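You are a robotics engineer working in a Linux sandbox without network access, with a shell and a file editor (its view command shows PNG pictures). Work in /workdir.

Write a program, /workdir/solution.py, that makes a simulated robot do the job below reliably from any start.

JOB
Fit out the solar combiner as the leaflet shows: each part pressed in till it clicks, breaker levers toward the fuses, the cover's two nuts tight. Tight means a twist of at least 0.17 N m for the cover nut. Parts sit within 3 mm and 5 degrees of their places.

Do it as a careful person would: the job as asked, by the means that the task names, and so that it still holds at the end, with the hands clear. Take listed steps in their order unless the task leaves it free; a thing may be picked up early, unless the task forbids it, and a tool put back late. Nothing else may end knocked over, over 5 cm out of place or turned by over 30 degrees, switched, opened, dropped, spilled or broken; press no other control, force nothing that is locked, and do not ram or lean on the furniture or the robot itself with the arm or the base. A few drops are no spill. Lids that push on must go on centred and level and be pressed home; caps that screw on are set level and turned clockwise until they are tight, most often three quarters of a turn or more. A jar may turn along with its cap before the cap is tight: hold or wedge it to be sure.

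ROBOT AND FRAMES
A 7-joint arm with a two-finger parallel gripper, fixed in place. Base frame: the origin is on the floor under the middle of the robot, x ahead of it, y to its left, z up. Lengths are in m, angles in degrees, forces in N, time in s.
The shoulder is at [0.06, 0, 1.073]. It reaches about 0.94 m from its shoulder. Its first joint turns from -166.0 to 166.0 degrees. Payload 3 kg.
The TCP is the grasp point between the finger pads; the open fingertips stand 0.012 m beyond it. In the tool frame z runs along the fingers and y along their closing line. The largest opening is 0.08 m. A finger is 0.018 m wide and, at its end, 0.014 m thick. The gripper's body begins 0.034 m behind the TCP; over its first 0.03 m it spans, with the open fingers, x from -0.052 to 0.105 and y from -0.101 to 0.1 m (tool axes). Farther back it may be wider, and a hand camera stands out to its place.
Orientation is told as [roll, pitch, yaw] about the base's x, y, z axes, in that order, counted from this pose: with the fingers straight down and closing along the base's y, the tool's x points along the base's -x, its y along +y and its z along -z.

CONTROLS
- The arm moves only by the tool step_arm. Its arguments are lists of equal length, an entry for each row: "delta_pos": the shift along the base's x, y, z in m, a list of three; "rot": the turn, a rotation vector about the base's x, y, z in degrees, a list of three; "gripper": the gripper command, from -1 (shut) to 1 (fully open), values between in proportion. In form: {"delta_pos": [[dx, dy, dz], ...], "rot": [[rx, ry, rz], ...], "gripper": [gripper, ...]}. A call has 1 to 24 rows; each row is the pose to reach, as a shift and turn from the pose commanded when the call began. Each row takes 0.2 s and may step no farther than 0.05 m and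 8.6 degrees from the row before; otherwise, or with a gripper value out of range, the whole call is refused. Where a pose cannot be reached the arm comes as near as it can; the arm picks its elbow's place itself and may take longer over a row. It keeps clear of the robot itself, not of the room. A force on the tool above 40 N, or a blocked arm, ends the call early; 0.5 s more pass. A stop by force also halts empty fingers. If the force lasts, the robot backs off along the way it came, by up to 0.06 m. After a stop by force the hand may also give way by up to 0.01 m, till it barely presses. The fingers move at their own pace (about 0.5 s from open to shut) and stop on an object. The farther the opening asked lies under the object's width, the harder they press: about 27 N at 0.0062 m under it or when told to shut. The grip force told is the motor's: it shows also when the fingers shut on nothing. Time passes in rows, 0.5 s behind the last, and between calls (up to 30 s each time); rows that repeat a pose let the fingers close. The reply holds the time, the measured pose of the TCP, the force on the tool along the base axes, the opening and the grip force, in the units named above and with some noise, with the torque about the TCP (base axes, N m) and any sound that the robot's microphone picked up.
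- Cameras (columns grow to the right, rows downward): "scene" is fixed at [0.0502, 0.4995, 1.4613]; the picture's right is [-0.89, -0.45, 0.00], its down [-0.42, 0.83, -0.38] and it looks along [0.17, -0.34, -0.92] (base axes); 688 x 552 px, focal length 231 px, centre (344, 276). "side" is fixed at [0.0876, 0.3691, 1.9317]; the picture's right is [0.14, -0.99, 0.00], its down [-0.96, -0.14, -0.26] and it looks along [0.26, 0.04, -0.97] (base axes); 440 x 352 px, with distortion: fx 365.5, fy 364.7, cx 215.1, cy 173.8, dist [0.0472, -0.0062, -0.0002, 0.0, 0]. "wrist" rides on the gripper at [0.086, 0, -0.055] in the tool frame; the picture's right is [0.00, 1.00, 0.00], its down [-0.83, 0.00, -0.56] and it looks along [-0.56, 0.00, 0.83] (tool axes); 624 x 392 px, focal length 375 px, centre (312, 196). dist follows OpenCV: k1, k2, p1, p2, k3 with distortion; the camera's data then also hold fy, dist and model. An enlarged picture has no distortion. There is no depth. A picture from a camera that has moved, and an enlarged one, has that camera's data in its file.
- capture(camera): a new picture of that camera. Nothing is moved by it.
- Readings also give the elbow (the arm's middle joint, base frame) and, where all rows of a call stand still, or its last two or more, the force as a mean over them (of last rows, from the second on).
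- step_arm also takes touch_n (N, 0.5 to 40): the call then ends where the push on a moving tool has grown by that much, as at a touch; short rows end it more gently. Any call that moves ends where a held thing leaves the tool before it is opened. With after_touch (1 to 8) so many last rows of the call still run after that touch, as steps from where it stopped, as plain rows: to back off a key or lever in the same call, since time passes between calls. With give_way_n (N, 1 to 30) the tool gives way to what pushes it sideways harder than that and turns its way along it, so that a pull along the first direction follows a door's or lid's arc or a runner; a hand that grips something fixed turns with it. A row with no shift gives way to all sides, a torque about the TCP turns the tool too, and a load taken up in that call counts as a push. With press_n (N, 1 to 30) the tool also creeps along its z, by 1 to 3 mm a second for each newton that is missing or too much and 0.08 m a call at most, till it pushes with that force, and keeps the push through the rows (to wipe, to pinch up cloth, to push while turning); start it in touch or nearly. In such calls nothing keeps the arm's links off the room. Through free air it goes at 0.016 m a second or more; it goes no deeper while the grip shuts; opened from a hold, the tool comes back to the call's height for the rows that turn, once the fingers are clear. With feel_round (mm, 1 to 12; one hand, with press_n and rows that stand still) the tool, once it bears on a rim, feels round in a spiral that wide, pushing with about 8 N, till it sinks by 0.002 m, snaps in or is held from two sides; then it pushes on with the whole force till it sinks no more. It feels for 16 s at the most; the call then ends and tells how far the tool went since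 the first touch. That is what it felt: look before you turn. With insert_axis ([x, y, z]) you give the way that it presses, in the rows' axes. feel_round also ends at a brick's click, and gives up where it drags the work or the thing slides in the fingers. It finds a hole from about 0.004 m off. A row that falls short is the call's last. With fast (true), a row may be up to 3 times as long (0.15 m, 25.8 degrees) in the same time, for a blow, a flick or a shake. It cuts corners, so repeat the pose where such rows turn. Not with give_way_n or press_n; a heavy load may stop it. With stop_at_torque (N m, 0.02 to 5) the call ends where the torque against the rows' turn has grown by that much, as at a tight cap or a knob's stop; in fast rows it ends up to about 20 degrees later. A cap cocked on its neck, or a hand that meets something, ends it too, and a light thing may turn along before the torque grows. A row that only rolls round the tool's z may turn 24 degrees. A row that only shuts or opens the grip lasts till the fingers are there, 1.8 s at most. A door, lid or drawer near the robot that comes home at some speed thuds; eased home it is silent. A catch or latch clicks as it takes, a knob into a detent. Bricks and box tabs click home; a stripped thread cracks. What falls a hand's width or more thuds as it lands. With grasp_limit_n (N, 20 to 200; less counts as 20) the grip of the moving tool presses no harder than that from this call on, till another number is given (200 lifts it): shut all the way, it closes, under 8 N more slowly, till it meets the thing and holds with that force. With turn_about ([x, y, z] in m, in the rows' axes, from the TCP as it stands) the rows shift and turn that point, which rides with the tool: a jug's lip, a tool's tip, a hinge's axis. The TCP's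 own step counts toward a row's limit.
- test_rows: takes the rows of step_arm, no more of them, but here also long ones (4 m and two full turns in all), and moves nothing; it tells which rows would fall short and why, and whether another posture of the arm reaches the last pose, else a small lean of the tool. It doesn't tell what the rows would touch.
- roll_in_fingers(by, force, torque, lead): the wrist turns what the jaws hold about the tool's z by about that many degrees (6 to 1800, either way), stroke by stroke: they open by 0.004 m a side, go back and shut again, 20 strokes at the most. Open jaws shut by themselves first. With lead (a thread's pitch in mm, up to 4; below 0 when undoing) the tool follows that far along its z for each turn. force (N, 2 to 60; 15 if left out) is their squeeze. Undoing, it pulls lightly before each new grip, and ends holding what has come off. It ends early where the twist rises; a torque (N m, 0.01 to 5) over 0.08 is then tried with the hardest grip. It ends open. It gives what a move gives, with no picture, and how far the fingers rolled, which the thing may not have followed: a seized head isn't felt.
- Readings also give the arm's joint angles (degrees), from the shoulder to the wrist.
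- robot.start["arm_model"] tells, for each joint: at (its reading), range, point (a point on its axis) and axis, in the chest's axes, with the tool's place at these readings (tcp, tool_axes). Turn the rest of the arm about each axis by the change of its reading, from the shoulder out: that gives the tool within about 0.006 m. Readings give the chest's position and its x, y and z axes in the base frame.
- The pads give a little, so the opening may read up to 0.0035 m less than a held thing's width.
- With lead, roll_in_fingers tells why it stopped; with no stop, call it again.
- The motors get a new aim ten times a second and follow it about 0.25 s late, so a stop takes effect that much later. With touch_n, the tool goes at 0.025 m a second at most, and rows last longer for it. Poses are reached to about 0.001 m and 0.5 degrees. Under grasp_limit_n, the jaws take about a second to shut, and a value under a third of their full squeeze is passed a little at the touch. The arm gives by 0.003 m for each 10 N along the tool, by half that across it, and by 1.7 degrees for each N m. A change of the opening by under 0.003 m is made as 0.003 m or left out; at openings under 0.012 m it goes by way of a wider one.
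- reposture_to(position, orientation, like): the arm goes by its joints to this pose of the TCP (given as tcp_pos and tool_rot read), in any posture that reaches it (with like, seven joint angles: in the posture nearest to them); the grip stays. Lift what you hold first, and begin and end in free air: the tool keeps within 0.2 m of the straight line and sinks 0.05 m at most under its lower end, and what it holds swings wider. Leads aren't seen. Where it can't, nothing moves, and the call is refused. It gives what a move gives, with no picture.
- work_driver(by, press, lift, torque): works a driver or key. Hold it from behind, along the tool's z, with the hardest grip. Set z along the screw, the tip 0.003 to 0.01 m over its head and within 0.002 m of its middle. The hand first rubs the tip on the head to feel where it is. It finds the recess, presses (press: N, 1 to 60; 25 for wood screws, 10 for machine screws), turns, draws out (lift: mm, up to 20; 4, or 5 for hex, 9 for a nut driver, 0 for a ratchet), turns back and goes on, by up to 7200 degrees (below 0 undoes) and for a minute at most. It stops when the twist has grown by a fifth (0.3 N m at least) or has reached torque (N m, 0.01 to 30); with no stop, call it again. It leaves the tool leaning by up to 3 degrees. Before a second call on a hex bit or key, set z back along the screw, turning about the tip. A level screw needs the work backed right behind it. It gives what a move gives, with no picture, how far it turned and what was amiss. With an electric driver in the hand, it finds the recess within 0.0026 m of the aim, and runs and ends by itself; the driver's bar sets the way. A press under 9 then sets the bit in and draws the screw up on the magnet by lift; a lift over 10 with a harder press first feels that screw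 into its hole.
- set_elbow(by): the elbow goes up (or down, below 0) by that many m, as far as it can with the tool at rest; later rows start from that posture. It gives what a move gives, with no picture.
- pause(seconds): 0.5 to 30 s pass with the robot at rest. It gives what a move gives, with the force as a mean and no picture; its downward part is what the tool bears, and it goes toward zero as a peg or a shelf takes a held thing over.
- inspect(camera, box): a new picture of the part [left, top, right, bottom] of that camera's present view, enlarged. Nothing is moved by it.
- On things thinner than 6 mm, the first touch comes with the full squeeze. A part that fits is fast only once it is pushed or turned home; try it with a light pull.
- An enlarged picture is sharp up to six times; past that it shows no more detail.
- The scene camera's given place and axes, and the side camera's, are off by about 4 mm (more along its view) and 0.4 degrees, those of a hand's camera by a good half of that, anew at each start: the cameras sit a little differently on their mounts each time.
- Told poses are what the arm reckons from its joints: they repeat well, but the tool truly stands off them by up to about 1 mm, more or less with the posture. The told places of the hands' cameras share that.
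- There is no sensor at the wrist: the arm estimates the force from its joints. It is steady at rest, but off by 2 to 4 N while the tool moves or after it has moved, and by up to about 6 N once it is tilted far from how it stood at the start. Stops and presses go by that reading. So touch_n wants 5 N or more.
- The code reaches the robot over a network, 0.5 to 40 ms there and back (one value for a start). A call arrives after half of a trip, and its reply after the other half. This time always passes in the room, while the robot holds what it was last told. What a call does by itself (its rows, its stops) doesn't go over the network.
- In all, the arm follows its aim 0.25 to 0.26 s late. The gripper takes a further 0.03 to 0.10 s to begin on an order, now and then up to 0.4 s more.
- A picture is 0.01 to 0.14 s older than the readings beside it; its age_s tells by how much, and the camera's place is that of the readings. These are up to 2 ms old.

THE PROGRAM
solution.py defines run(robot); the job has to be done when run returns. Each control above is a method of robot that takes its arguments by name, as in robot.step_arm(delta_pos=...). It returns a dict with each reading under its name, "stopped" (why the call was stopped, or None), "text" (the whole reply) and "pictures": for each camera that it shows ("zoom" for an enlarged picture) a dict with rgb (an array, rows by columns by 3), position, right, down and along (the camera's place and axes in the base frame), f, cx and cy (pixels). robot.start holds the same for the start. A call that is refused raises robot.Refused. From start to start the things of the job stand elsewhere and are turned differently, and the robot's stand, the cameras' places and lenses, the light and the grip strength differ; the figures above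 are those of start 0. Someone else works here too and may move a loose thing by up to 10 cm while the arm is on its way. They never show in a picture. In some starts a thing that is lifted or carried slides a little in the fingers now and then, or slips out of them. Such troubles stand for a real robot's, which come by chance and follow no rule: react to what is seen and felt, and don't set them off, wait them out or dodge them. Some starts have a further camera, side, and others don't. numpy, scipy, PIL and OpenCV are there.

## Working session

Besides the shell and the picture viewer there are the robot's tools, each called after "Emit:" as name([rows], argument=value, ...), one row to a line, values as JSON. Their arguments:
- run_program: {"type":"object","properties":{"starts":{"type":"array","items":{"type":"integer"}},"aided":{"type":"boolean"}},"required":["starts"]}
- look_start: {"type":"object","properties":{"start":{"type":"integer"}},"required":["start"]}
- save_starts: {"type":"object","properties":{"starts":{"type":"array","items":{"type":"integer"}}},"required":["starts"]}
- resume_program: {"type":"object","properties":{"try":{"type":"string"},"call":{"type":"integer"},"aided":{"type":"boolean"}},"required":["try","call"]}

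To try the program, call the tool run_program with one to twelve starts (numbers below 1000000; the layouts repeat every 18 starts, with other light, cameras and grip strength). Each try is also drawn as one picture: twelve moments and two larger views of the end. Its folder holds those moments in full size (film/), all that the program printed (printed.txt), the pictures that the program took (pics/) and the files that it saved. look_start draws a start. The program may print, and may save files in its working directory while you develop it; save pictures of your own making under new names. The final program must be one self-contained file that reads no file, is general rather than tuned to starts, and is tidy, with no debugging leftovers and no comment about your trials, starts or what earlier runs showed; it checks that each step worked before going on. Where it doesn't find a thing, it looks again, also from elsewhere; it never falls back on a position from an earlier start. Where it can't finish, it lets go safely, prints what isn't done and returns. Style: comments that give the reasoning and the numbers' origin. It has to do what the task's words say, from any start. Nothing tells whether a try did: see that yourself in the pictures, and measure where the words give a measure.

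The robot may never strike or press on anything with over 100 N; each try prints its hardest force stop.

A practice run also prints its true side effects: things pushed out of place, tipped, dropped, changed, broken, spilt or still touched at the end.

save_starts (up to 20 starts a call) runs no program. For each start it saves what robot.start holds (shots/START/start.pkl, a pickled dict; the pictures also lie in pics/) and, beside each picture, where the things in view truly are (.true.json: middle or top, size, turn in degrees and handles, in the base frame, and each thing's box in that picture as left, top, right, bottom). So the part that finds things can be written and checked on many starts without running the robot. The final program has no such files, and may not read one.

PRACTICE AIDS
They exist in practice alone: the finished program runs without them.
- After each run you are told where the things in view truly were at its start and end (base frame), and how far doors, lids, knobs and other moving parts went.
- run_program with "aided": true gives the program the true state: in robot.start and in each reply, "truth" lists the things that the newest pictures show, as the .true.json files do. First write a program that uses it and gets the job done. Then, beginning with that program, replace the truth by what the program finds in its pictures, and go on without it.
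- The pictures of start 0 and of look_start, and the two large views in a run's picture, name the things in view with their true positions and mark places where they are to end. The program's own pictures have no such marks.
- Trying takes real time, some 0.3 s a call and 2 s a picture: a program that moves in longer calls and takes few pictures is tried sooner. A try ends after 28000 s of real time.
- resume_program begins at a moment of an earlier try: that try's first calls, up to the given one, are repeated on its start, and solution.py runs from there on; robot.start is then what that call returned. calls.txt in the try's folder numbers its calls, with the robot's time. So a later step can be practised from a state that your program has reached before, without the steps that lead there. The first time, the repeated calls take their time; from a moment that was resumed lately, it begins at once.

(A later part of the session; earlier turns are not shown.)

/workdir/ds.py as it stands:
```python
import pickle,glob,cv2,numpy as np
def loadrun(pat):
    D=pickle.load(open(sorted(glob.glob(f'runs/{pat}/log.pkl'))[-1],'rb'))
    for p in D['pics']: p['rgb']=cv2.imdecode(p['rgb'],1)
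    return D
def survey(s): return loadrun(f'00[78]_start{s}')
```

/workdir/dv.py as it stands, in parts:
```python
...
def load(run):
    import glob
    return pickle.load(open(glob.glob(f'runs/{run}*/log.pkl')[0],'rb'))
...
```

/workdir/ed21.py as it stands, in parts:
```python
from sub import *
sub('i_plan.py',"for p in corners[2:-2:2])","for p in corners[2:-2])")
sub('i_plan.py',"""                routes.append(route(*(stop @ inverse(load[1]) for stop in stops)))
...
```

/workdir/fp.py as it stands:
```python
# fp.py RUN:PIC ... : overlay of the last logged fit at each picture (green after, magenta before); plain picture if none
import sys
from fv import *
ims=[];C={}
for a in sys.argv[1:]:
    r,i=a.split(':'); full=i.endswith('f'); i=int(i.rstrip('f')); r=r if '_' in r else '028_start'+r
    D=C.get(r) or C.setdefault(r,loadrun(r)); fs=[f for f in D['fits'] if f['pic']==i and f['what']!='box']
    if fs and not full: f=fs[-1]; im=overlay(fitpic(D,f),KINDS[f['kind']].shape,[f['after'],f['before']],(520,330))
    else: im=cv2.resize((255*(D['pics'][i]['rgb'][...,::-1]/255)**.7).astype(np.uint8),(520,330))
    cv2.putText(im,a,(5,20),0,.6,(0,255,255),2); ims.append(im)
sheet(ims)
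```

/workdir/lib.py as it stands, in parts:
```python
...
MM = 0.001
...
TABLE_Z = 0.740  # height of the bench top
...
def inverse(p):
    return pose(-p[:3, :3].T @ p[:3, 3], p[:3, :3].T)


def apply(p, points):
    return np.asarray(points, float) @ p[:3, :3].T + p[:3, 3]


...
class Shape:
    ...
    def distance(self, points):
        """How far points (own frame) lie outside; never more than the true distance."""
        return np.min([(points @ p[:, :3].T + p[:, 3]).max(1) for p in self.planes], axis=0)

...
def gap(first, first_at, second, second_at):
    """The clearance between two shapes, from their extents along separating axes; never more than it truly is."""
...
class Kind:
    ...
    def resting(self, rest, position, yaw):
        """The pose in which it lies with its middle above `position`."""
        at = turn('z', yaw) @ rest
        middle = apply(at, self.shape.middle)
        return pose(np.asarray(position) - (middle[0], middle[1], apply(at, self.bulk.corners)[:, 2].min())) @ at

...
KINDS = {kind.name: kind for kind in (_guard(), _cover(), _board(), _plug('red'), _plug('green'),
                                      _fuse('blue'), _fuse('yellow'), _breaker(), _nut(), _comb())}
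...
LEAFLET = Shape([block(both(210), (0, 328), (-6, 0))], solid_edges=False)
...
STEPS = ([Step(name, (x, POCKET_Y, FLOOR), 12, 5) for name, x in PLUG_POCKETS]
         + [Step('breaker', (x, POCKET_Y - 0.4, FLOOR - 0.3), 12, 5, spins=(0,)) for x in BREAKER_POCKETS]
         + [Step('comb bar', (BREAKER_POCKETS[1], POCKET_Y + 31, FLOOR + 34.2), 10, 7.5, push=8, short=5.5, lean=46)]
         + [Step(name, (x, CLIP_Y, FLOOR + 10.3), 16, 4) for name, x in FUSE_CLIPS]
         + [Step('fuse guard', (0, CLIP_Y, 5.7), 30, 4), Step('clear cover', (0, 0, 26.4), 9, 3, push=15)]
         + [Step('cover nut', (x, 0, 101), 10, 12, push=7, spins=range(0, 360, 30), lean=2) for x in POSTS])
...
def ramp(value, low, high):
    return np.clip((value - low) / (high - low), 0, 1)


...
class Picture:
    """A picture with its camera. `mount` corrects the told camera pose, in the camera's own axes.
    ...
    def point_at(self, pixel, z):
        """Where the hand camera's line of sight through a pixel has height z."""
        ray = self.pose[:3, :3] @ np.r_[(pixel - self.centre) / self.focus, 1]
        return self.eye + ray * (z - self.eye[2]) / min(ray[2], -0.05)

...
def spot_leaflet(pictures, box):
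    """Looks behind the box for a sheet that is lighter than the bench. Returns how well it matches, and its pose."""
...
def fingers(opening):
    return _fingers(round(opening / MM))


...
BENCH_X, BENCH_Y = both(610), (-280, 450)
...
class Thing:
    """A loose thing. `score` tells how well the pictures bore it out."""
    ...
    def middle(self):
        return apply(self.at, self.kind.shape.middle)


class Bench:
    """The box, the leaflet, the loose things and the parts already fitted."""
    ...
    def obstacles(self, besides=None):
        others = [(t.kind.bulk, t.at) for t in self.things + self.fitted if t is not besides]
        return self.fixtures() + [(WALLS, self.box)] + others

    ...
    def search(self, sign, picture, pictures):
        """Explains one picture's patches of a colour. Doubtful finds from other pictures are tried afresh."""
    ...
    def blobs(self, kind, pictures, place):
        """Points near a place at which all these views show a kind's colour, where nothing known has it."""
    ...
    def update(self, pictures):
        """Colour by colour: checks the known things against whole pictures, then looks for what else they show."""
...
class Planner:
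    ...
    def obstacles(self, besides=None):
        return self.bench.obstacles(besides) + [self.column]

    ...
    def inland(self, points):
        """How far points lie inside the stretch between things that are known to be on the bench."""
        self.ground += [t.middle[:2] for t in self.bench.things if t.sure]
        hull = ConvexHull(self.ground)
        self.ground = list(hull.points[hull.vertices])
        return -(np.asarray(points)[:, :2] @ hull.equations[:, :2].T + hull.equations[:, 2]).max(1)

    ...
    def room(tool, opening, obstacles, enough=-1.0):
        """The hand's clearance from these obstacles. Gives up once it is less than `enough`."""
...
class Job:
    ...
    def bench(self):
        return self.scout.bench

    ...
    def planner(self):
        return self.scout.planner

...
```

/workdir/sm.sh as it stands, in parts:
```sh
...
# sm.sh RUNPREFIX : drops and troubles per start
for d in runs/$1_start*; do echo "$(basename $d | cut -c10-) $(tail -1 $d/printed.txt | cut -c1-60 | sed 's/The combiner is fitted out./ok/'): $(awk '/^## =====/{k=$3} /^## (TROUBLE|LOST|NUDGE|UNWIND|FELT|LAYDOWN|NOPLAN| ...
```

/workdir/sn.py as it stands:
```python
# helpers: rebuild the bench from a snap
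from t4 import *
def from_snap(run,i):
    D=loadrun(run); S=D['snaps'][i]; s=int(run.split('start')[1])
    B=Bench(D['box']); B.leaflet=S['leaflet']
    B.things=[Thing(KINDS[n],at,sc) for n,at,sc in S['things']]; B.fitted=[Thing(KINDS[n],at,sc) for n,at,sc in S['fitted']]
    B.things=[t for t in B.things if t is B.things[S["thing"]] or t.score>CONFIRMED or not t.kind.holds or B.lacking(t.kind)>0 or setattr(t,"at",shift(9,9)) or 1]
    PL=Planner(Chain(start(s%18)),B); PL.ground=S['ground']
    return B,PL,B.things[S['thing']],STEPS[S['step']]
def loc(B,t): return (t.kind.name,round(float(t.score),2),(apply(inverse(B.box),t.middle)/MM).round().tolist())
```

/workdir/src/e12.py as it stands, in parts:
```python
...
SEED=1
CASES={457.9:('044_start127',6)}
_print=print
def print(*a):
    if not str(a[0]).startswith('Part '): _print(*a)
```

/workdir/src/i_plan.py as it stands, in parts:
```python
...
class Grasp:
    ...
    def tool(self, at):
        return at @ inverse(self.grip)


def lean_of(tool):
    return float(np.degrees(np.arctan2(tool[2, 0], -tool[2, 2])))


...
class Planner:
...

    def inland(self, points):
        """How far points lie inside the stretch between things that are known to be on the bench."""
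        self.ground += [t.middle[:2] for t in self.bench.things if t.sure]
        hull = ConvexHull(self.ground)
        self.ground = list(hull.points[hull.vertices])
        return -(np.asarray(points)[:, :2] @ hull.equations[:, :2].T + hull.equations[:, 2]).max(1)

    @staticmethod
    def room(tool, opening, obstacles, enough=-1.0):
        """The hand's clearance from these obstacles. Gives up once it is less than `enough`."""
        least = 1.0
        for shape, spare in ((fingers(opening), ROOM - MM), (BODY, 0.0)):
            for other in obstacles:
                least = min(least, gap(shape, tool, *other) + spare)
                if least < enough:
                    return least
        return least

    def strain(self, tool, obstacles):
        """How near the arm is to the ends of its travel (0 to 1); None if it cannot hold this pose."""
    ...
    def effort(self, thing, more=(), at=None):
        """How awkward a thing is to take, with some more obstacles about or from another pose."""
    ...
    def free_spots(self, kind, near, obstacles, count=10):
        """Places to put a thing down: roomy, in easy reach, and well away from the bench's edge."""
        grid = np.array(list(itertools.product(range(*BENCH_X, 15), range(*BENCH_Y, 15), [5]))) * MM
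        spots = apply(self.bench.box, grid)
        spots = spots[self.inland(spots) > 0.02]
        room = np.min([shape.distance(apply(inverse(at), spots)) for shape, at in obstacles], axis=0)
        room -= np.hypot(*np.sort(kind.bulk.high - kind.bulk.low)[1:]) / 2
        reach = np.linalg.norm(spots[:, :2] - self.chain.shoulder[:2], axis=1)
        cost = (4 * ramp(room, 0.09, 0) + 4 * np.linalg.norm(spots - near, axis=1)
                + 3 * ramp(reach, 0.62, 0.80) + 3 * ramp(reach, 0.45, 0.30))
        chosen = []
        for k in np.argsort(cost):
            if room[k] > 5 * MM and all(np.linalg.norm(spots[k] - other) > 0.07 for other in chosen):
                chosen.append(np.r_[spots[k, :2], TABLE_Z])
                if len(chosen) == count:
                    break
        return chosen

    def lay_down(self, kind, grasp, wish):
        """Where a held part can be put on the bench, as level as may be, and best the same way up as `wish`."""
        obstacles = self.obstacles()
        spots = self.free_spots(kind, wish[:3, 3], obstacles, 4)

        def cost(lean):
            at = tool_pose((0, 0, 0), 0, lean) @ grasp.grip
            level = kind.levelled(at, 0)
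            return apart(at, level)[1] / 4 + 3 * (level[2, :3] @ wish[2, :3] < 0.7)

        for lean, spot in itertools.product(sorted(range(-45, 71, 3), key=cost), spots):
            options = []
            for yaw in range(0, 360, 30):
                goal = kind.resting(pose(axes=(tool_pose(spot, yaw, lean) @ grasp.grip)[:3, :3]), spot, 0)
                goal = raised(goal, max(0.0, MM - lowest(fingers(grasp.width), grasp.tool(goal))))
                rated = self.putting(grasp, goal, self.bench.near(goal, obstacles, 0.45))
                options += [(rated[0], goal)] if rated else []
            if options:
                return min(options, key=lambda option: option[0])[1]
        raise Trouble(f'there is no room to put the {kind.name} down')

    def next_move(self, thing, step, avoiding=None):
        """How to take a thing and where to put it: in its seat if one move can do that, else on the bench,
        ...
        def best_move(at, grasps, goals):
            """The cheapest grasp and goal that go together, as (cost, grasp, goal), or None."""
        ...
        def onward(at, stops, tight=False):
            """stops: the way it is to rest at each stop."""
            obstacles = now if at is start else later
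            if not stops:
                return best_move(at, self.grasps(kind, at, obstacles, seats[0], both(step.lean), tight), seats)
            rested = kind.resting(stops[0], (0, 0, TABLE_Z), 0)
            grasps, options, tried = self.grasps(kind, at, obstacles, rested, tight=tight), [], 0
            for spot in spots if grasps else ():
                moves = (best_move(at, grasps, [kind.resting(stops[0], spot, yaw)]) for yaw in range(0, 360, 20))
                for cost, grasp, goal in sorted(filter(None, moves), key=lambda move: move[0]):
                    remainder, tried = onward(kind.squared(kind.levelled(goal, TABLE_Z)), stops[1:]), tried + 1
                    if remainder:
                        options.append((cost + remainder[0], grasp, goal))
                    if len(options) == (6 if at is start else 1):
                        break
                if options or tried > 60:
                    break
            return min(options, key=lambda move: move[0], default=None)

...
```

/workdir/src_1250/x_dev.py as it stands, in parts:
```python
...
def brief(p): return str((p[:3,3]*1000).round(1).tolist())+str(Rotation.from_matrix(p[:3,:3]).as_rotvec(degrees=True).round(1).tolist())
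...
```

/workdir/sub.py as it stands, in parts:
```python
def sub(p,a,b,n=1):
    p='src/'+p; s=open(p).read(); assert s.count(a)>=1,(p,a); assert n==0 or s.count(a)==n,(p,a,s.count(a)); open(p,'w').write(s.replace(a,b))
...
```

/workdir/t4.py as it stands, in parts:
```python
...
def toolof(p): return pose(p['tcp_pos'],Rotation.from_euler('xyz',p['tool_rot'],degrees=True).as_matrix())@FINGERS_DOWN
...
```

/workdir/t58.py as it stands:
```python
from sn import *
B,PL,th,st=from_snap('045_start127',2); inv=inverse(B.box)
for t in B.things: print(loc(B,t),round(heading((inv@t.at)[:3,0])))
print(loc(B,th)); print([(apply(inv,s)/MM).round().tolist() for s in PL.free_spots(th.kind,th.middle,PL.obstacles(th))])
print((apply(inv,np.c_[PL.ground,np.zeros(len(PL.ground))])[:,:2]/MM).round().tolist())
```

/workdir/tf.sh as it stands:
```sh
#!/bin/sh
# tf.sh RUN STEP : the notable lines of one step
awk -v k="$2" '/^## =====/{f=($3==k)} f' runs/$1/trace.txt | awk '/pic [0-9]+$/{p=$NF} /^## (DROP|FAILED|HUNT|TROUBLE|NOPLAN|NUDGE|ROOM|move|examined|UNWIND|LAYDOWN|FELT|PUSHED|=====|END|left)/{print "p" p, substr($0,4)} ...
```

View /workdir/v/p.png

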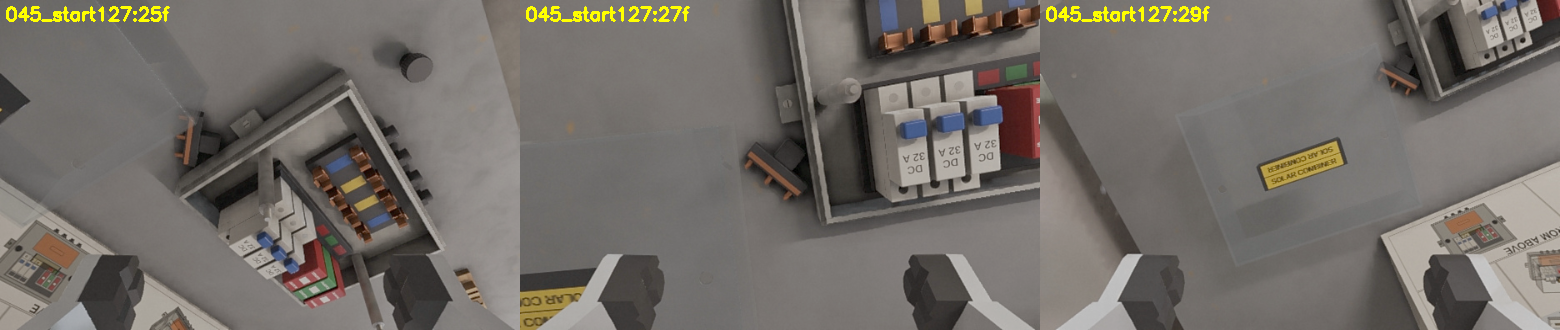

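```bash
cd /workdir && python3 - <<'E'
from sub import *
sub('i_plan.py','''        self.ground += [t.middle[:2] for t in self.bench.things if t.sure]
''','''        for thing in [t for t in self.bench.things if t.sure]:
            share = 0.8 * (thing.kind.bulk.radius > 0.1)  # a small thing may jut over the edge after a fall
            self.ground += list((thing.middle + share * (apply(thing.at, thing.kind.bulk.corners) - thing.middle))[:, :2])
''')
E
./build.sh src/x_dev.py src/e12.py; cat >> t58.py <<'E'
t0=time.time(); coming=[(s.kind.bulk,B.box@s.seats[0]) for s in STEPS[6:13]]
mv=PL.next_move(th,STEPS[12],coming); print(mv and (brief(inv@mv[1]),lean_of(mv[0].tool(th.at))),time.time()-t0)
if mv:
    th.at=mv[1]; c=B.things[-1]; print(PL.effort(c))
E
python3 t58.py | tail -4
```

```text
('clear cover', 0.74, [313.0, 96.0, 84.0])
[]
[[-462.0, 110.0], [-421.0, -97.0], [-421.0, -97.0], [97.0, -149.0], [406.0, 6.0], [419.0, 167.0], [419.0, 169.0], [-252.0, 237.0]]
None 0.2551002502441406
```

```bash
cd /workdir && cat >> t58.py <<'E'
grid = np.array(list(itertools.product(range(*BENCH_X, 15), range(*BENCH_Y, 15), [5]))) * MM
spots=apply(B.box,grid); ins=PL.inland(spots); O=PL.obstacles(th)
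R=np.array([shape.distance(apply(inverse(at), spots)) for shape, at in O]); room=R.min(0)
for k in np.argsort(-room*(ins>0.02)*(grid[:,0]>0))[:3]: print(grid[k],ins[k],room[k],R[:,k].round(2))
print(np.hypot(*np.sort(th.kind.bulk.high - th.kind.bulk.low)[1:]) / 2, (apply(inv@B.leaflet,LEAFLET.corners)/MM).round()[[0,4]])
E
python3 t58.py | tail -5
```

```text
 0.39 0.35 0.33 0.3  0.54]
[0.365 0.065 0.005] 0.045474216970531334 0.15387778016101833 [0.23 0.15 0.25 0.78 0.58 0.68 0.76 0.64 0.73 0.63 0.33 0.15 0.42 0.4
 0.38 0.33 0.31 0.29 0.53]
0.159928108848945 [[-170.  257.   -4.]
 [ 250.  257.   -4.]]
```

```bash
cd /workdir && python3 - <<'E'
from sub import *
sub('i_plan.py','''        room -= np.hypot(*np.sort(kind.bulk.high - kind.bulk.low)[1:]) / 2
        reach = np.linalg.norm(spots[:, :2] - self.chain.shoulder[:2], axis=1)
        cost = (4 * ramp(room, 0.09, 0) + 4''','''        width, length = np.sort(kind.bulk.high - kind.bulk.low)[1:]
        reach = np.linalg.norm(spots[:, :2] - self.chain.shoulder[:2], axis=1)
        cost = (7 * ramp(room - np.hypot(width, length) / 2, 0.09, -0.06) + 4''')
sub('i_plan.py','''            if room[k] > 5 * MM and all(''','''            if room[k] > width / 2 and all(''')
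sub('i_plan.py','''    def lay_down(self, kind, grasp, wish):''','''    @staticmethod
    def has_room(kind, at, obstacles):
        return all(gap(kind.bulk, at, *other) > 8 * MM for other in obstacles)

    def lay_down(self, kind, grasp, wish):''')
sub('i_plan.py','''                options += [(rated[0], goal)] if rated else []''','''                options += [(rated[0], goal)] if rated and self.has_room(kind, goal, obstacles) else []''')
sub('i_plan.py','''                moves = (best_move(at, grasps, [kind.resting(stops[0], spot, yaw)]) for yaw in range(0, 360, 20))
''','''                goals = [kind.resting(stops[0], spot, yaw) for yaw in range(0, 360, 20)]
                moves = (best_move(at, grasps, [goal]) for goal in goals if self.has_room(kind, goal, later))
''')
E
grep -n "cost = (7" -A2 src/i_plan.py; ./build.sh src/x_dev.py src/e12.py; python3 - <<'E'
s=open('t58.py').read(); s=s[:s.index('grid =')]; open('t58.py','w').write(s+"    print(PL.next_move(c,STEPS[6]) is not None)\n")
E
python3 t58.py | tail -5
```

```text
202:        cost = (7 * ramp(room - np.hypot(width, length) / 2, 0.09, -0.06) + 4 * np.linalg.norm(spots - near, axis=1)
203-                + 3 * ramp(reach, 0.62, 0.80) + 3 * ramp(reach, 0.45, 0.30))
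204-        chosen = []
('cover nut', 0.64, [97.0, -149.0, 12.0]) 45
('comb bar', 0.56, [149.0, 49.0, 6.0]) 130
('clear cover', 0.74, [313.0, 96.0, 84.0])
[[380.0, 50.0, -0.0], [320.0, -10.0, -0.0], [320.0, 95.0, -0.0], [395.0, 125.0, -0.0], [245.0, -40.0, -0.0], [245.0, 125.0, -0.0], [-265.0, 80.0, -0.0], [-310.0, 140.0, -0.0]]
[[-462.0, 110.0], [-421.0, -97.0], [-421.0, -97.0], [97.0, -149.0], [406.0, 6.0], [419.0, 167.0], [419.0, 169.0], [-252.0, 237.0]]Traceback (most recent call last):
  File "/workdir/t58.py", line 7, in <module>
    mv=PL.next_move(th,STEPS[12],coming); print(mv and (brief(inv@mv[1]),lean_of(mv[0].tool(th.at))),time.time()-t0)
                                                        ^^^^^
NameError: name 'brief' is not defined
```

```bash
cd /workdir && sed -i 's/brief(inv@mv\[1\])/((inv@mv[1])[:3,3].round(3),round(heading((inv@mv[1])[:3,0])))/' t58.py; python3 t58.py | tail -3
python3 - <<'E'
s=open('/workdir/src/e12.py').read()
s=s.replace("CASES={457.9:('044_start127',6)}","CASES={457.9:('044_start127',6),346.8:('044_start126',6),434.3:('044_start128',6),394.2:('044_start131',6),370.9:('044_start134',6),393.8:('044_start135',6),418.4:('044_start137',6)}")
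s=s.replace("    try:\n        lost","    job.scout.planner.ground+=[apply(B.box,p)[:2] for p in((.2,-.15,0),(.38,-.14,0))]\n    try:\n        lost").replace("left=4","left=5")
open('/workdir/src/e12.py','w').write(s)
E
./build.sh src/x_dev.py src/e12.py
```

```text
((array([ 0.38,  0.05, -0.  ]), 175), -0.261346305109175) 1.2263500690460205
inf
False
```

Emit:
resume_program(try="044_start127", call=266, aided=true)

```text
start 127: the program ran to its end; ended at 3546 s after 805 calls; force stops 0; side effects: none; picture: runs/046_start127/film.png
truly, at the start (base frame, m): clear cover middle [0.682, 0.246, 0.787], turned -50.0 degrees; blue string fuse middle [0.046, 0.644, 0.755], turned -47.0 degrees; yellow string fuse middle [0.073, 0.615, 0.755], turned -47.0 degrees; yellow string fuse middle [0.128, 0.556, 0.755], turned -47.0 degrees; blue string fuse middle [0.101, 0.585, 0.755], turned -47.0 degrees; fuse guard middle [0.143, 0.804, 0.766], turned -147.0 degrees; red surge plug middle [0.237, 0.59, 0.749], turned 156.0 degrees; circuit breaker middle [0.475, 0.218, 0.777], turned -70.0 degrees; green surge plug middle [0.385, 0.649, 0.749], turned -79.0 degrees; circuit breaker middle [0.488, 0.121, 0.777], turned -20.0 degrees; red surge plug middle [0.178, 0.391, 0.749], turned -163.0 degrees; circuit breaker middle [0.567, 0.102, 0.777], turned -57.0 degrees; comb bar middle [0.507, 0.532, 0.746], turned 78.0 degrees; cover nut middle [0.382, 0.745, 0.752], turned 136.0 degrees; cover nut middle [0.355, 0.226, 0.752], turned 127.0 degrees; fuse board middle [0.105, 0.581, 0.749], turned -47.0 degrees
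truly, at the end (base frame, m): clear cover middle [0.58, 0.071, 0.787], turned -50.0 degrees; blue string fuse middle [0.046, 0.644, 0.755], turned -47.0 degrees; yellow string fuse middle [0.073, 0.615, 0.755], turned -47.0 degrees; yellow string fuse middle [0.261, 0.643, 0.747], turned -46.0 degrees; blue string fuse middle [0.101, 0.585, 0.755], turned -47.0 degrees; fuse guard middle [0.143, 0.804, 0.766], turned -147.0 degrees; red surge plug middle [0.373, 0.475, 0.783], turned 135.0 degrees; circuit breaker middle [0.453, 0.396, 0.793], turned -45.0 degrees; green surge plug middle [0.389, 0.459, 0.783], turned 135.0 degrees; circuit breaker middle [0.438, 0.411, 0.793], turned -45.0 degrees; red surge plug middle [0.404, 0.445, 0.783], turned 135.0 degrees; circuit breaker middle [0.468, 0.38, 0.793], turned -45.0 degrees; comb bar middle [0.361, 0.437, 0.777], turned 135.0 degrees; cover nut middle [0.382, 0.745, 0.752], turned 136.0 degrees; cover nut middle [0.355, 0.226, 0.752], turned 127.0 degrees; leaflet middle [0.671, 0.615, 0.873], turned -45.0 degrees
e} does not come to lie as needed')
<run_path>.Trouble: the comb bar does not come to lie as needed
```

Emit:
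resume_program(try="044_start126", call=210, aided=true)

```text
start 126: the program ran to its end; ended at 2885 s after 636 calls; force stops 0; side effects: none; picture: runs/047_start126/film.png
truly, at the start (base frame, m): clear cover middle [0.718, 0.274, 0.787], turned -38.0 degrees; blue string fuse middle [0.072, 0.58, 0.755], turned -35.0 degrees; yellow string fuse middle [0.105, 0.557, 0.755], turned -35.0 degrees; yellow string fuse middle [0.171, 0.511, 0.755], turned -35.0 degrees; blue string fuse middle [0.138, 0.534, 0.755], turned -35.0 degrees; fuse guard middle [0.32, 0.74, 0.766], turned -67.0 degrees; red surge plug middle [0.183, 0.636, 0.749], turned 110.0 degrees; circuit breaker middle [0.51, 0.239, 0.777], turned -34.0 degrees; green surge plug middle [0.474, 0.635, 0.749], turned 36.0 degrees; circuit breaker middle [0.561, 0.146, 0.777], turned -44.0 degrees; red surge plug middle [0.037, 0.753, 0.749], turned 72.0 degrees; circuit breaker middle [0.649, 0.09, 0.777], turned -37.0 degrees; comb bar middle [0.539, 0.555, 0.746], turned 95.0 degrees; cover nut middle [0.238, 0.675, 0.752], turned -97.0 degrees; cover nut middle [0.601, 0.498, 0.752], turned -116.0 degrees
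truly, at the end (base frame, m): clear cover middle [0.722, 0.171, 0.787], turned -38.0 degrees; blue string fuse middle [0.072, 0.58, 0.755], turned -35.0 degrees; yellow string fuse middle [0.105, 0.557, 0.755], turned -35.0 degrees; yellow string fuse middle [0.171, 0.511, 0.755], turned -35.0 degrees; blue string fuse middle [0.138, 0.534, 0.755], turned -35.0 degrees; fuse guard middle [0.264, 0.583, 0.766], turned -7.0 degrees; red surge plug middle [0.409, 0.51, 0.783], turned 135.0 degrees; circuit breaker middle [0.473, 0.446, 0.793], turned -45.0 degrees; green surge plug middle [0.424, 0.495, 0.783], turned -45.0 degrees; circuit breaker middle [0.488, 0.431, 0.793], turned -45.0 degrees; red surge plug middle [0.439, 0.48, 0.783], turned 135.0 degrees; circuit breaker middle [0.503, 0.416, 0.793], turned -45.0 degrees; comb bar middle [0.529, 0.291, 0.746], turned 60.0 degrees; cover nut middle [0.238, 0.675, 0.752], turned -97.0 degrees; cover nut middle [0.601, 0.498, 0.752], turned -116.0 degrees; fuse board middle [0.143, 0.53, 0.749], turned -35.0 degrees
ouble(f'the {step.kind.name} cannot be reached')
<run_path>.Trouble: the comb bar cannot be reached
```

Emit:
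resume_program(try="044_start131", call=241, aided=true)

```text
start 131: the program ran to its end; ended at 5574 s after 1151 calls; force stops 2, the hardest at 40 N; side effects: none; picture: runs/048_start131/film.png
truly, at the start (base frame, m): clear cover middle [0.701, -0.367, 0.787], turned 85.0 degrees; blue string fuse middle [0.504, 0.379, 0.755], turned -99.0 degrees; yellow string fuse middle [0.498, 0.339, 0.755], turned -99.0 degrees; yellow string fuse middle [0.486, 0.26, 0.755], turned -99.0 degrees; blue string fuse middle [0.492, 0.3, 0.755], turned -99.0 degrees; fuse guard middle [0.742, 0.366, 0.766], turned 20.0 degrees; red surge plug middle [0.659, 0.17, 0.749], turned -80.0 degrees; circuit breaker middle [0.455, -0.201, 0.777], turned -62.0 degrees; green surge plug middle [0.711, 0.258, 0.749], turned -37.0 degrees; circuit breaker middle [0.51, -0.28, 0.777], turned -73.0 degrees; red surge plug middle [0.726, 0.059, 0.749], turned 60.0 degrees; circuit breaker middle [0.412, -0.341, 0.777], turned -85.0 degrees; comb bar middle [0.386, 0.202, 0.746], turned -66.0 degrees; cover nut middle [0.619, 0.234, 0.752], turned 28.0 degrees; cover nut middle [0.601, 0.436, 0.752], turned -123.0 degrees; fuse board middle [0.491, 0.294, 0.749], turned -99.0 degrees
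truly, at the end (base frame, m): clear cover middle [0.701, -0.367, 0.787], turned 85.0 degrees; blue string fuse middle [0.504, 0.379, 0.755], turned -99.0 degrees; yellow string fuse middle [0.498, 0.339, 0.755], turned -99.0 degrees; yellow string fuse middle [0.49, -0.255, 0.747], turned -99.0 degrees; blue string fuse middle [0.492, 0.3, 0.755], turned -99.0 degrees; fuse guard middle [0.742, 0.366, 0.766], turned 20.0 degrees; red surge plug middle [0.6, 0.071, 0.783], turned 90.0 degrees; circuit breaker middle [0.6, -0.019, 0.793], turned -90.0 degrees; green surge plug middle [0.6, 0.049, 0.783], turned 90.0 degrees; circuit breaker middle [0.6, -0.04, 0.793], turned -90.0 degrees; red surge plug middle [0.6, 0.028, 0.783], turned 90.0 degrees; circuit breaker middle [0.6, -0.062, 0.793], turned -90.0 degrees; comb bar middle [0.497, 0.099, 0.752], turned -2.0 degrees; cover nut middle [0.619, 0.234, 0.752], turned 28.0 degrees; cover nut middle [0.601, 0.436, 0.752], turned -123.0 degrees
  raise Trouble(f'no {step.kind.name} is to be seen')
<run_path>.Trouble: no comb bar is to be seen
```

```bash
cd /workdir; for r in 046_start127 047_start126 048_start131; do echo "== $r"; N=400 W=120 sh tf.sh $r 6 | grep -v "examined comb bar \[\]" | sed 's/comb bar/c/; s/TROUBLE the/T/' | head -34; done
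```

```text
== 046_start127
p ===== 6 x 0
p6 examined c [((0.64),'te [-0.1,-0.1,0.2] z 0.746 tilt 90')]
p6 move c 0 0 20 False from [17,194,6]
p9 move c 50 -40 20 True from [-265,80,6]
p12 DROP c [81,72,107] pic 12
p15 examined c [((0.68),'te [0.3,0.1,-0.2] z 0.746 tilt 90')]
p15 NOPLAN c
p16 examined cover nut [((0.48),'te [-39.8,-174.4,0] z 0.752 tilt 0')]
p16 NOPLAN cover nut
p17 examined clear cover [((0.68),'te [-0,0.9,-0.5] z 0.787 tilt 0')]
p17 move clear cover 0 0 30 False from [314,97,84]
p21 examined c [((0.65),'te [0.5,-0.2,-0.1] z 0.746 tilt 90')]
p21 move c 10 10 20 False from [158,37,6]
p24 move c 50 -40 20 True from [230,125,6]
p27 DROP c [-49,3,105] pic 27
p29 HUNT c ((0.05),'[18,-30.3,9.9][-27.4,73.1,67.2]','te [-77,16.5,20.4] z 0.777 tilt 0')
p32 HUNT c ((0.48),'[-421.5,-66.6,-7.6][20.4,11.8,83.4]','te [365.4,73.2,24.1] z 0.777 tilt 0')
p35 HUNT close c ((0.5),'[-396.3,-72.8,42.6][-112.6,-130.8,49.6]','te [355.4,85.7,12.7] z 0.777 tilt 0')
p38 HUNT c ((0.49),'[-329,-75.9,-1.1][0.7,-1.1,87.3]','te [280.6,80.5,16.1] z 0.777 tilt 0')
p41 HUNT close c ((0.52),'[-308.8,-85.7,54.3][-113.4,-127.9,52.1]','te [268.6,98.7,0.5] z 0.777 tilt 0')
p44 HUNT c ((0.24),'[67.5,-78.2,21.3][-55.7,-73.5,-74.5]','te [-113.7,60.9,13.2] z 0.777 tilt 0')
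p59 HUNT c ((0.36),'[-73.1,279.3,21.2][-79.4,79.4,-129.4]','te [7.9,-261.5,12.4] z 0.777 tilt 0')
p62 HUNT close c ((0.39),'[-59.4,260.3,42.4][-128.5,6.6,79]','te [28.6,-266,2.3] z 0.777 tilt 0')
p65 HUNT c ((0.24),'[50.4,-77.8,5][-4.1,41.1,-31.8]','te [-112.9,84.7,15.3] z 0.777 tilt 0')
p68 HUNT c ((0.19),'[42.3,-45.3,11.3][-40.4,27.4,30.6]','te [-95.8,34.1,11] z 0.777 tilt 0')
p71 HUNT c ((0.31),'[47,-27.3,6.8][-73.3,-17.5,157.6]','te [-78.9,34.6,16.3] z 0.777 tilt 0')
p74 HUNT close c ((0.31),'[47,-27.3,6.8][-73.3,-17.5,157.6]','te [-78.9,34.6,16.3] z 0.777 tilt 0')
p74 TROUBLE no c is to be seen
p90 HUNT c None
p93 HUNT c ((0.17),'[-227.7,-126.4,41.7][-20.8,42.5,83.4]','te [174.1,116.6,-20.8] z 0.777 tilt 0')
p96 HUNT c ((0.36),'[231.8,-234.8,36.7][-163.3,0,0.7]','te [-280.2,232.7,21] z 0.777 tilt 0')
p99 HUNT close c ((0.36),'[231.8,-234.8,36.7][-163.3,0,0.7]','te [-280.2,232.7,21] z 0.777 tilt 0')
p102 HUNT c None
p102 TROUBLE no c is to be seen
== 047_start126
p ===== 6 x 0
p6 examined c [((0.66),'te [-0.3,0.4,0.1] z 0.746 tilt 90')]
p6 move c 0 0 20 False from [-6,164,6]
p9 move c 50 -40 20 True from [365,-115,6]
p12 DROP c [-49,85,106] pic 12
p14 HUNT c ((0.59),'[-92,104.7,32.4][-135,17.8,-56.2]','te [0.3,0.4,0.9] z 0.761 tilt 124')
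p17 HUNT close c ((0.64),'[-91.8,104.1,34.3][-135.4,18.5,-56.7]','te [-0,1.3,-1] z 0.761 tilt 124')
p18 examined c [((0.6),'te [-0.1,1.3,-0.7] z 0.761 tilt 124')]
p18 NOPLAN c
p18 NUDGE c [[-76,113,22],[-96,113,22]] False 0 0
p21 HUNT c ((0.21),'[-234.8,99.4,20.1][9.7,53.5,57.3]','te [120.6,24.8,-17.7] z 0.756 tilt 110')
p24 HUNT c ((0.52),'[-75.2,-88.2,79][-171.8,-0.7,-36.9]','te [-31.9,216.8,-43.4] z 0.756 tilt 110')
p27 HUNT close c ((0.52),'[-75.2,-88.2,79][-171.8,-0.7,-36.9]','te [-31.9,216.8,-43.4] z 0.756 tilt 110')
p43 HUNT c ((0.42),'[-216.1,-147,27.6][-84.9,-66.7,-31.9]','te [123.3,257.1,-5.8] z 0.756 tilt 110')
p46 HUNT close c ((0.46),'[-235.6,-127.5,-8.1][16.6,15.9,96.7]','te [129.9,257.4,3.6] z 0.756 tilt 110')
p49 HUNT c ((0.39),'[-308.3,-141.7,-2.7][12.5,-1,94.8]','te [207.2,275,-2.8] z 0.756 tilt 110')
p52 HUNT close c ((0.51),'[-304.7,-143.3,23.9][-100.8,-111,10.3]','te [216.3,268.4,10.7] z 0.756 tilt 110')
p55 HUNT c ((0.37),'[-225.6,-143.9,-7.6][26.8,-0.9,8.6]','te [126.9,284,4] z 0.756 tilt 110')
p58 HUNT close c ((0.43),'[-254.1,-133.8,41.5][-124.7,111.6,-55.7]','te [145.3,271.8,-8.3] z 0.756 tilt 110')
p61 HUNT c ((0.28),'[-159.3,-144.6,9][-17.9,-22.1,-76.1]','te [63.1,265.5,-12.6] z 0.756 tilt 110')
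p61 TROUBLE no c is to be seen
p79 HUNT c ((0.33),'[-148.7,-164.5,48.3][-77.3,60.7,74.9]','te [54.4,273.4,-32.9] z 0.756 tilt 110')
p82 HUNT close c ((0.44),'[-232.2,-131.1,-8.5][5.8,16.3,101]','te [129.1,258.4,3.3] z 0.756 tilt 110')
p85 HUNT c ((0.31),'[77.2,-59.5,76.3][111.1,119.6,-48]','te [-170.1,200.8,-42.5] z 0.756 tilt 110')
p88 HUNT close c ((0.34),'[15.5,-24.5,5.3][-66.2,25.3,-158.9]','te [-129.2,159.7,-4] z 0.756 tilt 110')
p91 HUNT c ((0.37),'[-222.3,-133.8,34.5][131.9,-112.7,-7.8]','te [127.1,264.6,2.9] z 0.756 tilt 110')
p94 HUNT close c ((0.49),'[-249.8,-131.8,33.3][-121.5,106.3,-33.9]','te [141.5,263.6,1.7] z 0.756 tilt 110')
p97 HUNT c ((0.41),'[-260,-144.7,42.5][131.8,-109.2,-0.1]','te [163.9,277.5,-5.1] z 0.756 tilt 110')
p100 HUNT close c ((0.41),'[-230.9,-125,31.3][129.2,-110.8,26.7]','te [129.5,261.8,5] z 0.756 tilt 110')
p100 TROUBLE no c is to be seen
p116 HUNT c ((0.37),'[-113.9,-224.8,-11][-2,-17.4,-10.5]','te [22,353.7,6.1] z 0.756 tilt 110')
p119 HUNT close c ((0.46),'[-224.7,-129.2,9.5][34,80.4,-112.4]','te [126.3,280.1,-0.8] z 0.756 tilt 110')
p122 HUNT c ((0.27),'[-1.4,-78.7,72.6][94,-65.2,111]','te [-111,225.5,-56.8] z 0.756 tilt 110')
p125 HUNT c None
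== 048_start131
p ===== 6 x 0
p8 HUNT c ((0.42),'[50.2,81.8,77.9][-158.4,-0.5,-1.1]','te [-247.5,-263.3,-51.9] z 0.746 tilt 90')
p11 HUNT close c ((0.5),'[53.3,84.8,71][2.8,-151.7,-4.8]','te [-239.9,-259.4,-46.1] z 0.746 tilt 90')
p12 examined c [((0.5),'te [-239.9,-259.4,-46.1] z 0.746 tilt 90')]
p12 NOPLAN c
p12 NUDGE c [[43,86,52],[23,86,52]] False 0 0
p15 HUNT c ((0.27),'[11.8,-38.2,42.2][15,86.2,21.4]','te [-230.4,-136.6,-37.6] z 0.746 tilt 90')
p18 HUNT c ((0.31),'[12.9,-23.5,32.5][79.6,82.6,-56.3]','te [-211.3,-129.3,-20.2] z 0.746 tilt 90')
p21 HUNT close c ((0.34),'[10.6,-29.8,31.2][5.1,87.5,-0.1]','te [-229.2,-142.4,-26.3] z 0.746 tilt 90')
p24 HUNT c ((0.25),'[35.7,-30.3,13.8][-60.5,45.8,-149.9]','te [-247.7,-134.4,-20.9] z 0.746 tilt 90')
p27 HUNT c ((0.52),'[13.9,-84.7,20.3][-54.9,85,83.1]','te [-211.9,-110.5,-14.7] z 0.746 tilt 90')
p30 HUNT close c ((0.55),'[9.8,-87,35.7][4,43.8,1.5]','te [-221.8,-85.3,-45.5] z 0.746 tilt 90')
p32 examined c [((0.67),'te [-0.1,-0,0] z 0.746 tilt 90')]
p32 move c 0 0 20 False from [-197,-173,6]
p35 move c 50 -40 20 True from [275,-115,6]
p38 DROP c [-95,4,106] pic 38
p40 HUNT c ((0.42),'[-215.9,-76,39.2][-104.8,-89.9,39.4]','te [119.5,152.6,14.2] z 0.779 tilt 90')
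p43 HUNT close c ((0.46),'[-238.5,-81.9,30.4][-117.7,-102.4,34.3]','te [137.6,161.4,26.9] z 0.779 tilt 90')
p46 HUNT c ((0.42),'[-181.4,-59.1,11.5][58.5,-40.4,61.4]','te [68.9,158.4,18.9] z 0.779 tilt 90')
p49 HUNT close c ((0.42),'[-181.4,-59.1,11.5][58.5,-40.4,61.4]','te [68.9,158.4,18.9] z 0.779 tilt 90')
p52 HUNT c ((0.43),'[-239.9,-73.3,24.4][-120.6,-103.8,26.2]','te [137.2,151.8,33.9] z 0.779 tilt 90')
p55 HUNT close c ((0.43),'[-239.9,-73.3,24.4][-120.6,-103.8,26.2]','te [137.2,151.8,33.9] z 0.779 tilt 90')
p58 HUNT c ((0.57),'[-128.6,95.4,38.8][-40.1,104.2,-99.9]','te [1.4,-0.2,0.8] z 0.779 tilt 90')
p61 HUNT close c ((0.72),'[-128.1,95,38.6][-41.4,101.8,-101.4]','te [0.6,-0.1,0.4] z 0.779 tilt 90')
p62 examined c [((0.69),'te [0.6,0.1,0.3] z 0.779 tilt 90')]
p62 move c 0 0 20 False from [-113,79,39]
p65 move c 50 -40 20 True from [275,-85,6]
p68 DROP c [74,13,105] pic 68
p70 HUNT c ((0.46),'[69.9,-67.7,14.3][29.4,31.5,25.2]','te [0.6,-0.2,-0.5] z 0.77 tilt 41')
p73 HUNT close c ((0.6),'[70.4,-67.3,13.5][29.7,29.8,25.5]','te [0.6,-0.3,0.1] z 0.77 tilt 41')
p74 examined c [((0.55),'te [0.4,-0.1,0.2] z 0.77 tilt 41')]
p74 NOPLAN c
p74 NUDGE c [[83,-75,30],[93,-58,30]] True 0 0
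p77 HUNT c ((0.43),'[66.2,-64.5,14.7][-48.6,43,-133.2]','te [0.9,0.1,0.1] z 0.769 tilt 48')
```

```bash
cd /workdir && python3 fp.py 046_start127:27f 046_start127:28f 046_start127:29f 047_start126:19f 047_start126:21f 048_start131:39f; python3 - <<'E'
import re
for r in ('046_start127','047_start126','048_start131'):
    T=open(f'/workdir/runs/{r}/trace.txt').read()
    print(r,T.count('## HUNT'),[l[3:60] for l in T.split('\n') if l.startswith(('## DROP','## NUDGE','## TROUBLE'))][:22])
E
```

```text
046_start127 56 ['DROP comb bar [81.0, 72.0, 107.0] pic 12', 'TROUBLE the part slipped out of the fingers', 'DROP comb bar [-49.0, 3.0, 105.0] pic 27', 'TROUBLE the part slipped out of the fingers', 'TROUBLE no comb bar is to be seen', 'TROUBLE no comb bar is to be seen', 'TROUBLE the fingers missed the comb bar', 'TROUBLE no comb bar is to be seen', 'TROUBLE no comb bar is to be seen', 'TROUBLE the comb bar does not come to lie as needed']
047_start126 49 ['DROP comb bar [-49.0, 85.0, 106.0] pic 12', 'TROUBLE the part slipped out of the fingers', 'NUDGE comb bar [[-76.0, 113.0, 22.0], [-96.0, 113.0, 22.0', 'TROUBLE no comb bar is to be seen', 'TROUBLE no comb bar is to be seen', 'TROUBLE no comb bar is to be seen', 'NUDGE comb bar [[-98.0, 129.0, 17.0], [-118.0, 129.0, 17.', 'TROUBLE the part slipped out of the fingers', 'DROP comb bar [89.0, 31.0, 106.0] pic 239', 'TROUBLE the part slipped out of the fingers', 'TROUBLE the comb bar is not where it was', 'NUDGE comb bar [[158.0, -23.0, 9.0], [175.0, -33.0, 9.0]]', 'TROUBLE the comb bar cannot be reached']
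048_start131 114 ['NUDGE comb bar [[43.0, 86.0, 52.0], [23.0, 86.0, 52.0]] F', 'DROP comb bar [-95.0, 4.0, 106.0] pic 38', 'TROUBLE the part slipped out of the fingers', 'DROP comb bar [74.0, 13.0, 105.0] pic 68', 'TROUBLE the part slipped out of the fingers', 'NUDGE comb bar [[83.0, -75.0, 30.0], [93.0, -58.0, 30.0]]', 'NUDGE comb bar [[81.0, -71.0, 28.0], [99.0, -81.0, 28.0]]', 'NUDGE comb bar [[83.0, -76.0, 29.0], [65.0, -86.0, 29.0]]', 'NUDGE comb bar [[82.0, -82.0, 29.0], [71.0, -70.0, 29.0]]', 'NUDGE comb bar [[83.0, -81.0, 29.0], [83.0, -101.0, 29.0]', 'TROUBLE the comb bar does not come to lie as needed', 'TROUBLE the part slipped out of the fingers', 'NUDGE comb bar [[-86.0, -56.0, 14.0], [-86.0, -36.0, 14.0', 'NUDGE comb bar [[-89.0, -35.0, 12.0], [-89.0, -55.0, 12.0', 'NUDGE comb bar [[-91.0, -53.0, 12.0], [-74.0, -43.0, 12.0', 'NUDGE comb bar [[-86.0, -47.0, 12.0], [-69.0, -57.0, 12.0', 'NUDGE comb bar [[-86.0, -51.0, 11.0], [-96.0, -68.0, 11.0', 'TROUBLE the comb bar does not come to lie as needed', 'NUDGE comb bar [[-94.0, -63.0, 12.0], [-76.0, -73.0, 12.0', 'NUDGE comb bar [[-86.0, -64.0, 12.0], [-104.0, -54.0, 12.', 'NUDGE comb bar [[-93.0, -56.0, 12.0], [-76.0, -46.0, 12.0', 'NUDGE comb bar [[-90.0, -53.0, 12.0], [-90.0, -33.0, 12.0']
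```

View /workdir/v/p.png

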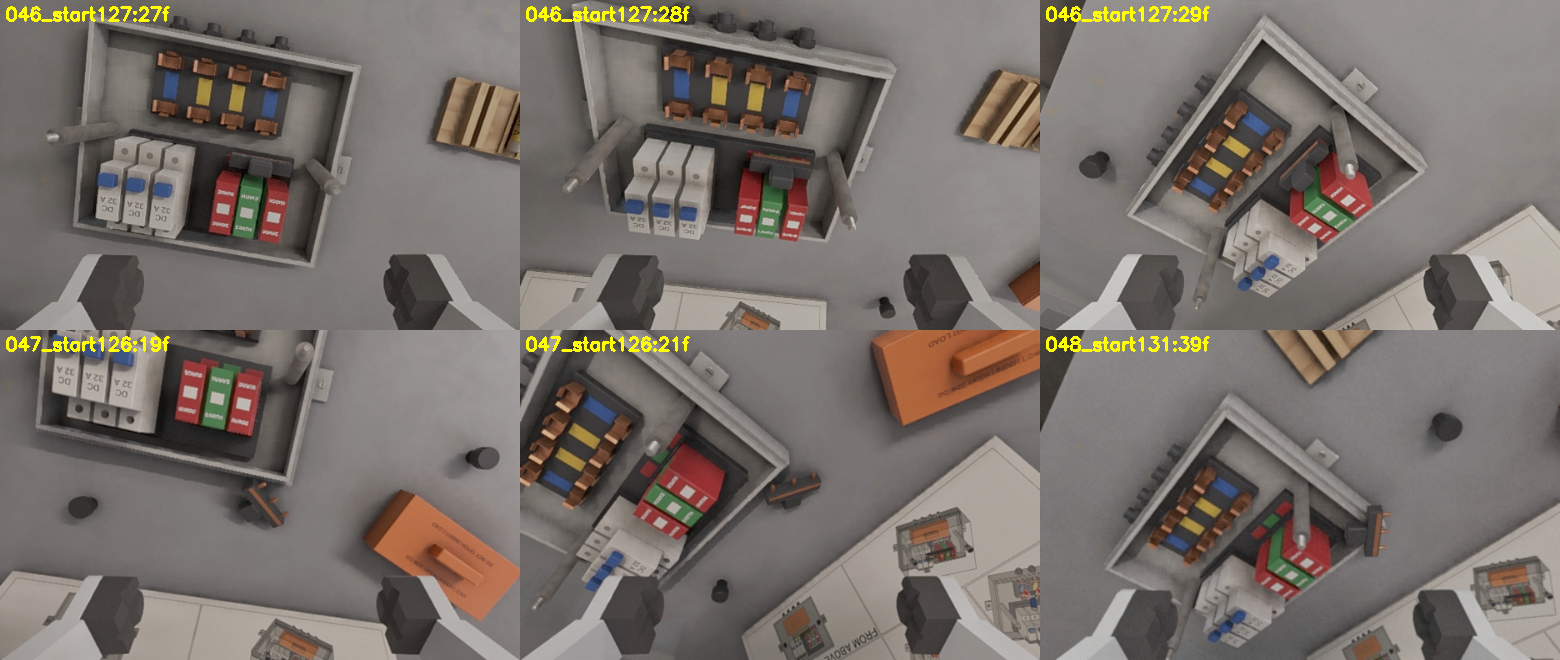

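```bash
cd /workdir && grep -n "def fitpic" -A4 fv.py; cat > t59.py <<'E'
from fv import *
from t4 import *
import re
def pic(D,i):
    p=D['pics'][i]; return Picture(p,D['mount'],[(fingers(p['width']),toolof(p))])
def cases():
    out=[]
    for r in ('046_start127','047_start126','048_start131','045_start127','044_start127','044_start129','044_start133','037_start104'):
        D=loadrun(r); seen=[]; last=None; k=6
        for l in open(f'runs/{r}/trace.txt'):
            m=re.search(r'pic (\d+)$',l)
            if m and l[0]=='[': last=int(m[1])
            if l.startswith('## ====='): k=int(l.split()[2])
            if l.startswith('## HUNT comb') and k==6:
                T=[t for t in D['pics'][last]['truth'] if t['name']=='comb bar']
                if not T: continue
                c=np.array(T[0]['centre']); P=[pic(D,i) for i in range(last-2,last+1)]
                place=P[0].point_at(P[0].centre,TABLE_Z+.03)
                if np.linalg.norm((c-place)[:2])<.14 and sum(np.linalg.norm(c-s)<.01 for s in seen)<2:
                    seen.append(c)
                    B=Bench(D['box']); B.fitted=[Thing(s.kind,B.box@s.seats[0],1) for s in STEPS[:6]]
                    w=[pic(D,i) for i in (range(6) if int(r[:3])>44 else range(3,9))]
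                    if len(seen)==1:
                        B.leaflet=spot_leaflet(w,B.box)[1]; B.update(w); base=(B.leaflet,[(t.kind.name,t.at,t.score) for t in B.things if t.kind.name!='comb bar'])
                    out.append(dict(run=r,last=last,c=c,tilt=T[0].get('tilt'),place=place,base=base,box=D['box'],mount=D['mount'],pics=[D['pics'][i] for i in range(last-2,last+1)]))
    pickle.dump(out,open('hunts.pkl','wb')); print(len(out))
def setup(c):
    B=Bench(c['box']); B.fitted=[Thing(s.kind,B.box@s.seats[0],1) for s in STEPS[:6]]; B.leaflet=c['base'][0]
    B.things=[Thing(KINDS[n],at,s) for n,at,s in c['base'][1]]
    return B,[Picture(p,c['mount'],[(fingers(p['width']),toolof(p))]) for p in c['pics']]
if __name__=='__main__':
    if sys.argv[1]=='make': cases()
    K=KINDS['comb bar']
    for c in pickle.load(open('hunts.pkl','rb')):
        B,P=setup(c); S=B.blobs(K,P,c['place'])
        print(c['run'],c['last'],(apply(inverse(B.box),c['c'])/MM).round().astype(int).tolist(),c['tilt'],[int(np.linalg.norm(s-c['c'])/MM) for s in S])
E
time python3 t59.py make
```

```text
4:def fitpic(D,f):
5-    p=D['pics'][f['pic']]; return Picture(p,D['mount'],[(fingers(p['width']),toolof(p))])
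6-def overlay(P,sh,ats,size=(620,400),gamma=.7):
7-    pts=[P.project(apply(at,sh.point[sh.edges(at,P.eye)])) for at in ats]; a=np.vstack(pts); a=a[P.shows(a,-10)]
8-    lo,hi=a.min(0)-12,a.max(0)+12; k=min(size[0]/(hi-lo)[0],size[1]/(hi-lo)[1]); c=(lo+hi)/2
29
046_start127 29 [-49, 4, 37] 0 [77, 41, 52, 163, 83]
046_start127 59 [-49, 4, 37] 0 [264, 254, 281, 271, 276]
047_start126 14 [-76, 114, 21] 124 [14, 24, 150, 25, 156]
047_start126 21 [-98, 130, 16] 110 [142, 141, 128, 14, 130]
047_start126 184 [-98, 130, 16] 110 [137, 157, 13, 29, 27]
047_start126 205 [-101, 135, 6] 90 [159, 145, 148, 134, 143]
047_start126 211 [-101, 135, 6] 90 [159, 199, 180, 192, 162]
047_start126 229 [337, -82, 6] 90 [20, 10, 26, 66, 69]
047_start126 241 [158, -22, 8] 94 [22, 16, 25, 45, 23]
048_start131 40 [-112, 79, 39] 90 [163, 187, 178, 178, 183]
048_start131 46 [-112, 79, 39] 90 [193, 189, 183, 210, 207]
048_start131 70 [83, -75, 30] 41 [12, 140, 81, 64, 21]
048_start131 77 [82, -71, 29] 48 [71, 101, 73, 54, 13]
048_start131 91 [82, -82, 30] 41 [81, 109, 62, 15, 20]
048_start131 105 [83, -86, 31] 26 [85, 112, 66, 71, 143]
048_start131 129 [-87, -56, 15] 95 [109, 102, 102, 130, 122]
048_start131 135 [-87, -56, 15] 95 [81, 24, 12, 104, 23]
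048_start131 142 [-89, -36, 12] 90 [146, 139, 156, 114, 106]
048_start131 148 [-89, -36, 12] 90 [152, 165, 145, 114, 202]
048_start131 212 [-94, -63, 12] 90 [153, 142, 129, 97, 98]
048_start131 218 [-94, -63, 12] 90 [18, 25, 7, 73, 110]
045_start127 8 [-17, 81, 31] 49 [21, 153, 16, 146, 20]
044_start127 77 [-17, 81, 31] 49 [23, 152, 152, 162, 135]
044_start127 80 [-17, 81, 31] 49 [121, 154, 117, 29, 10]
037_start104 71 [177, 92, 22] 134 [171, 163, 187, 179, 158]
037_start104 77 [177, 92, 22] 134 [150, 148, 150, 27, 26]
037_start104 96 [156, 96, 22] 134 [153, 147, 138, 158, 135]
037_start104 99 [156, 96, 22] 134 [10, 193, 169, 21, 26]
037_start104 111 [168, 119, 6] 90 [139, 137, 18, 14, 140]
real	2m23.556s
user	2m22.482s
sys	0m0.862s
```

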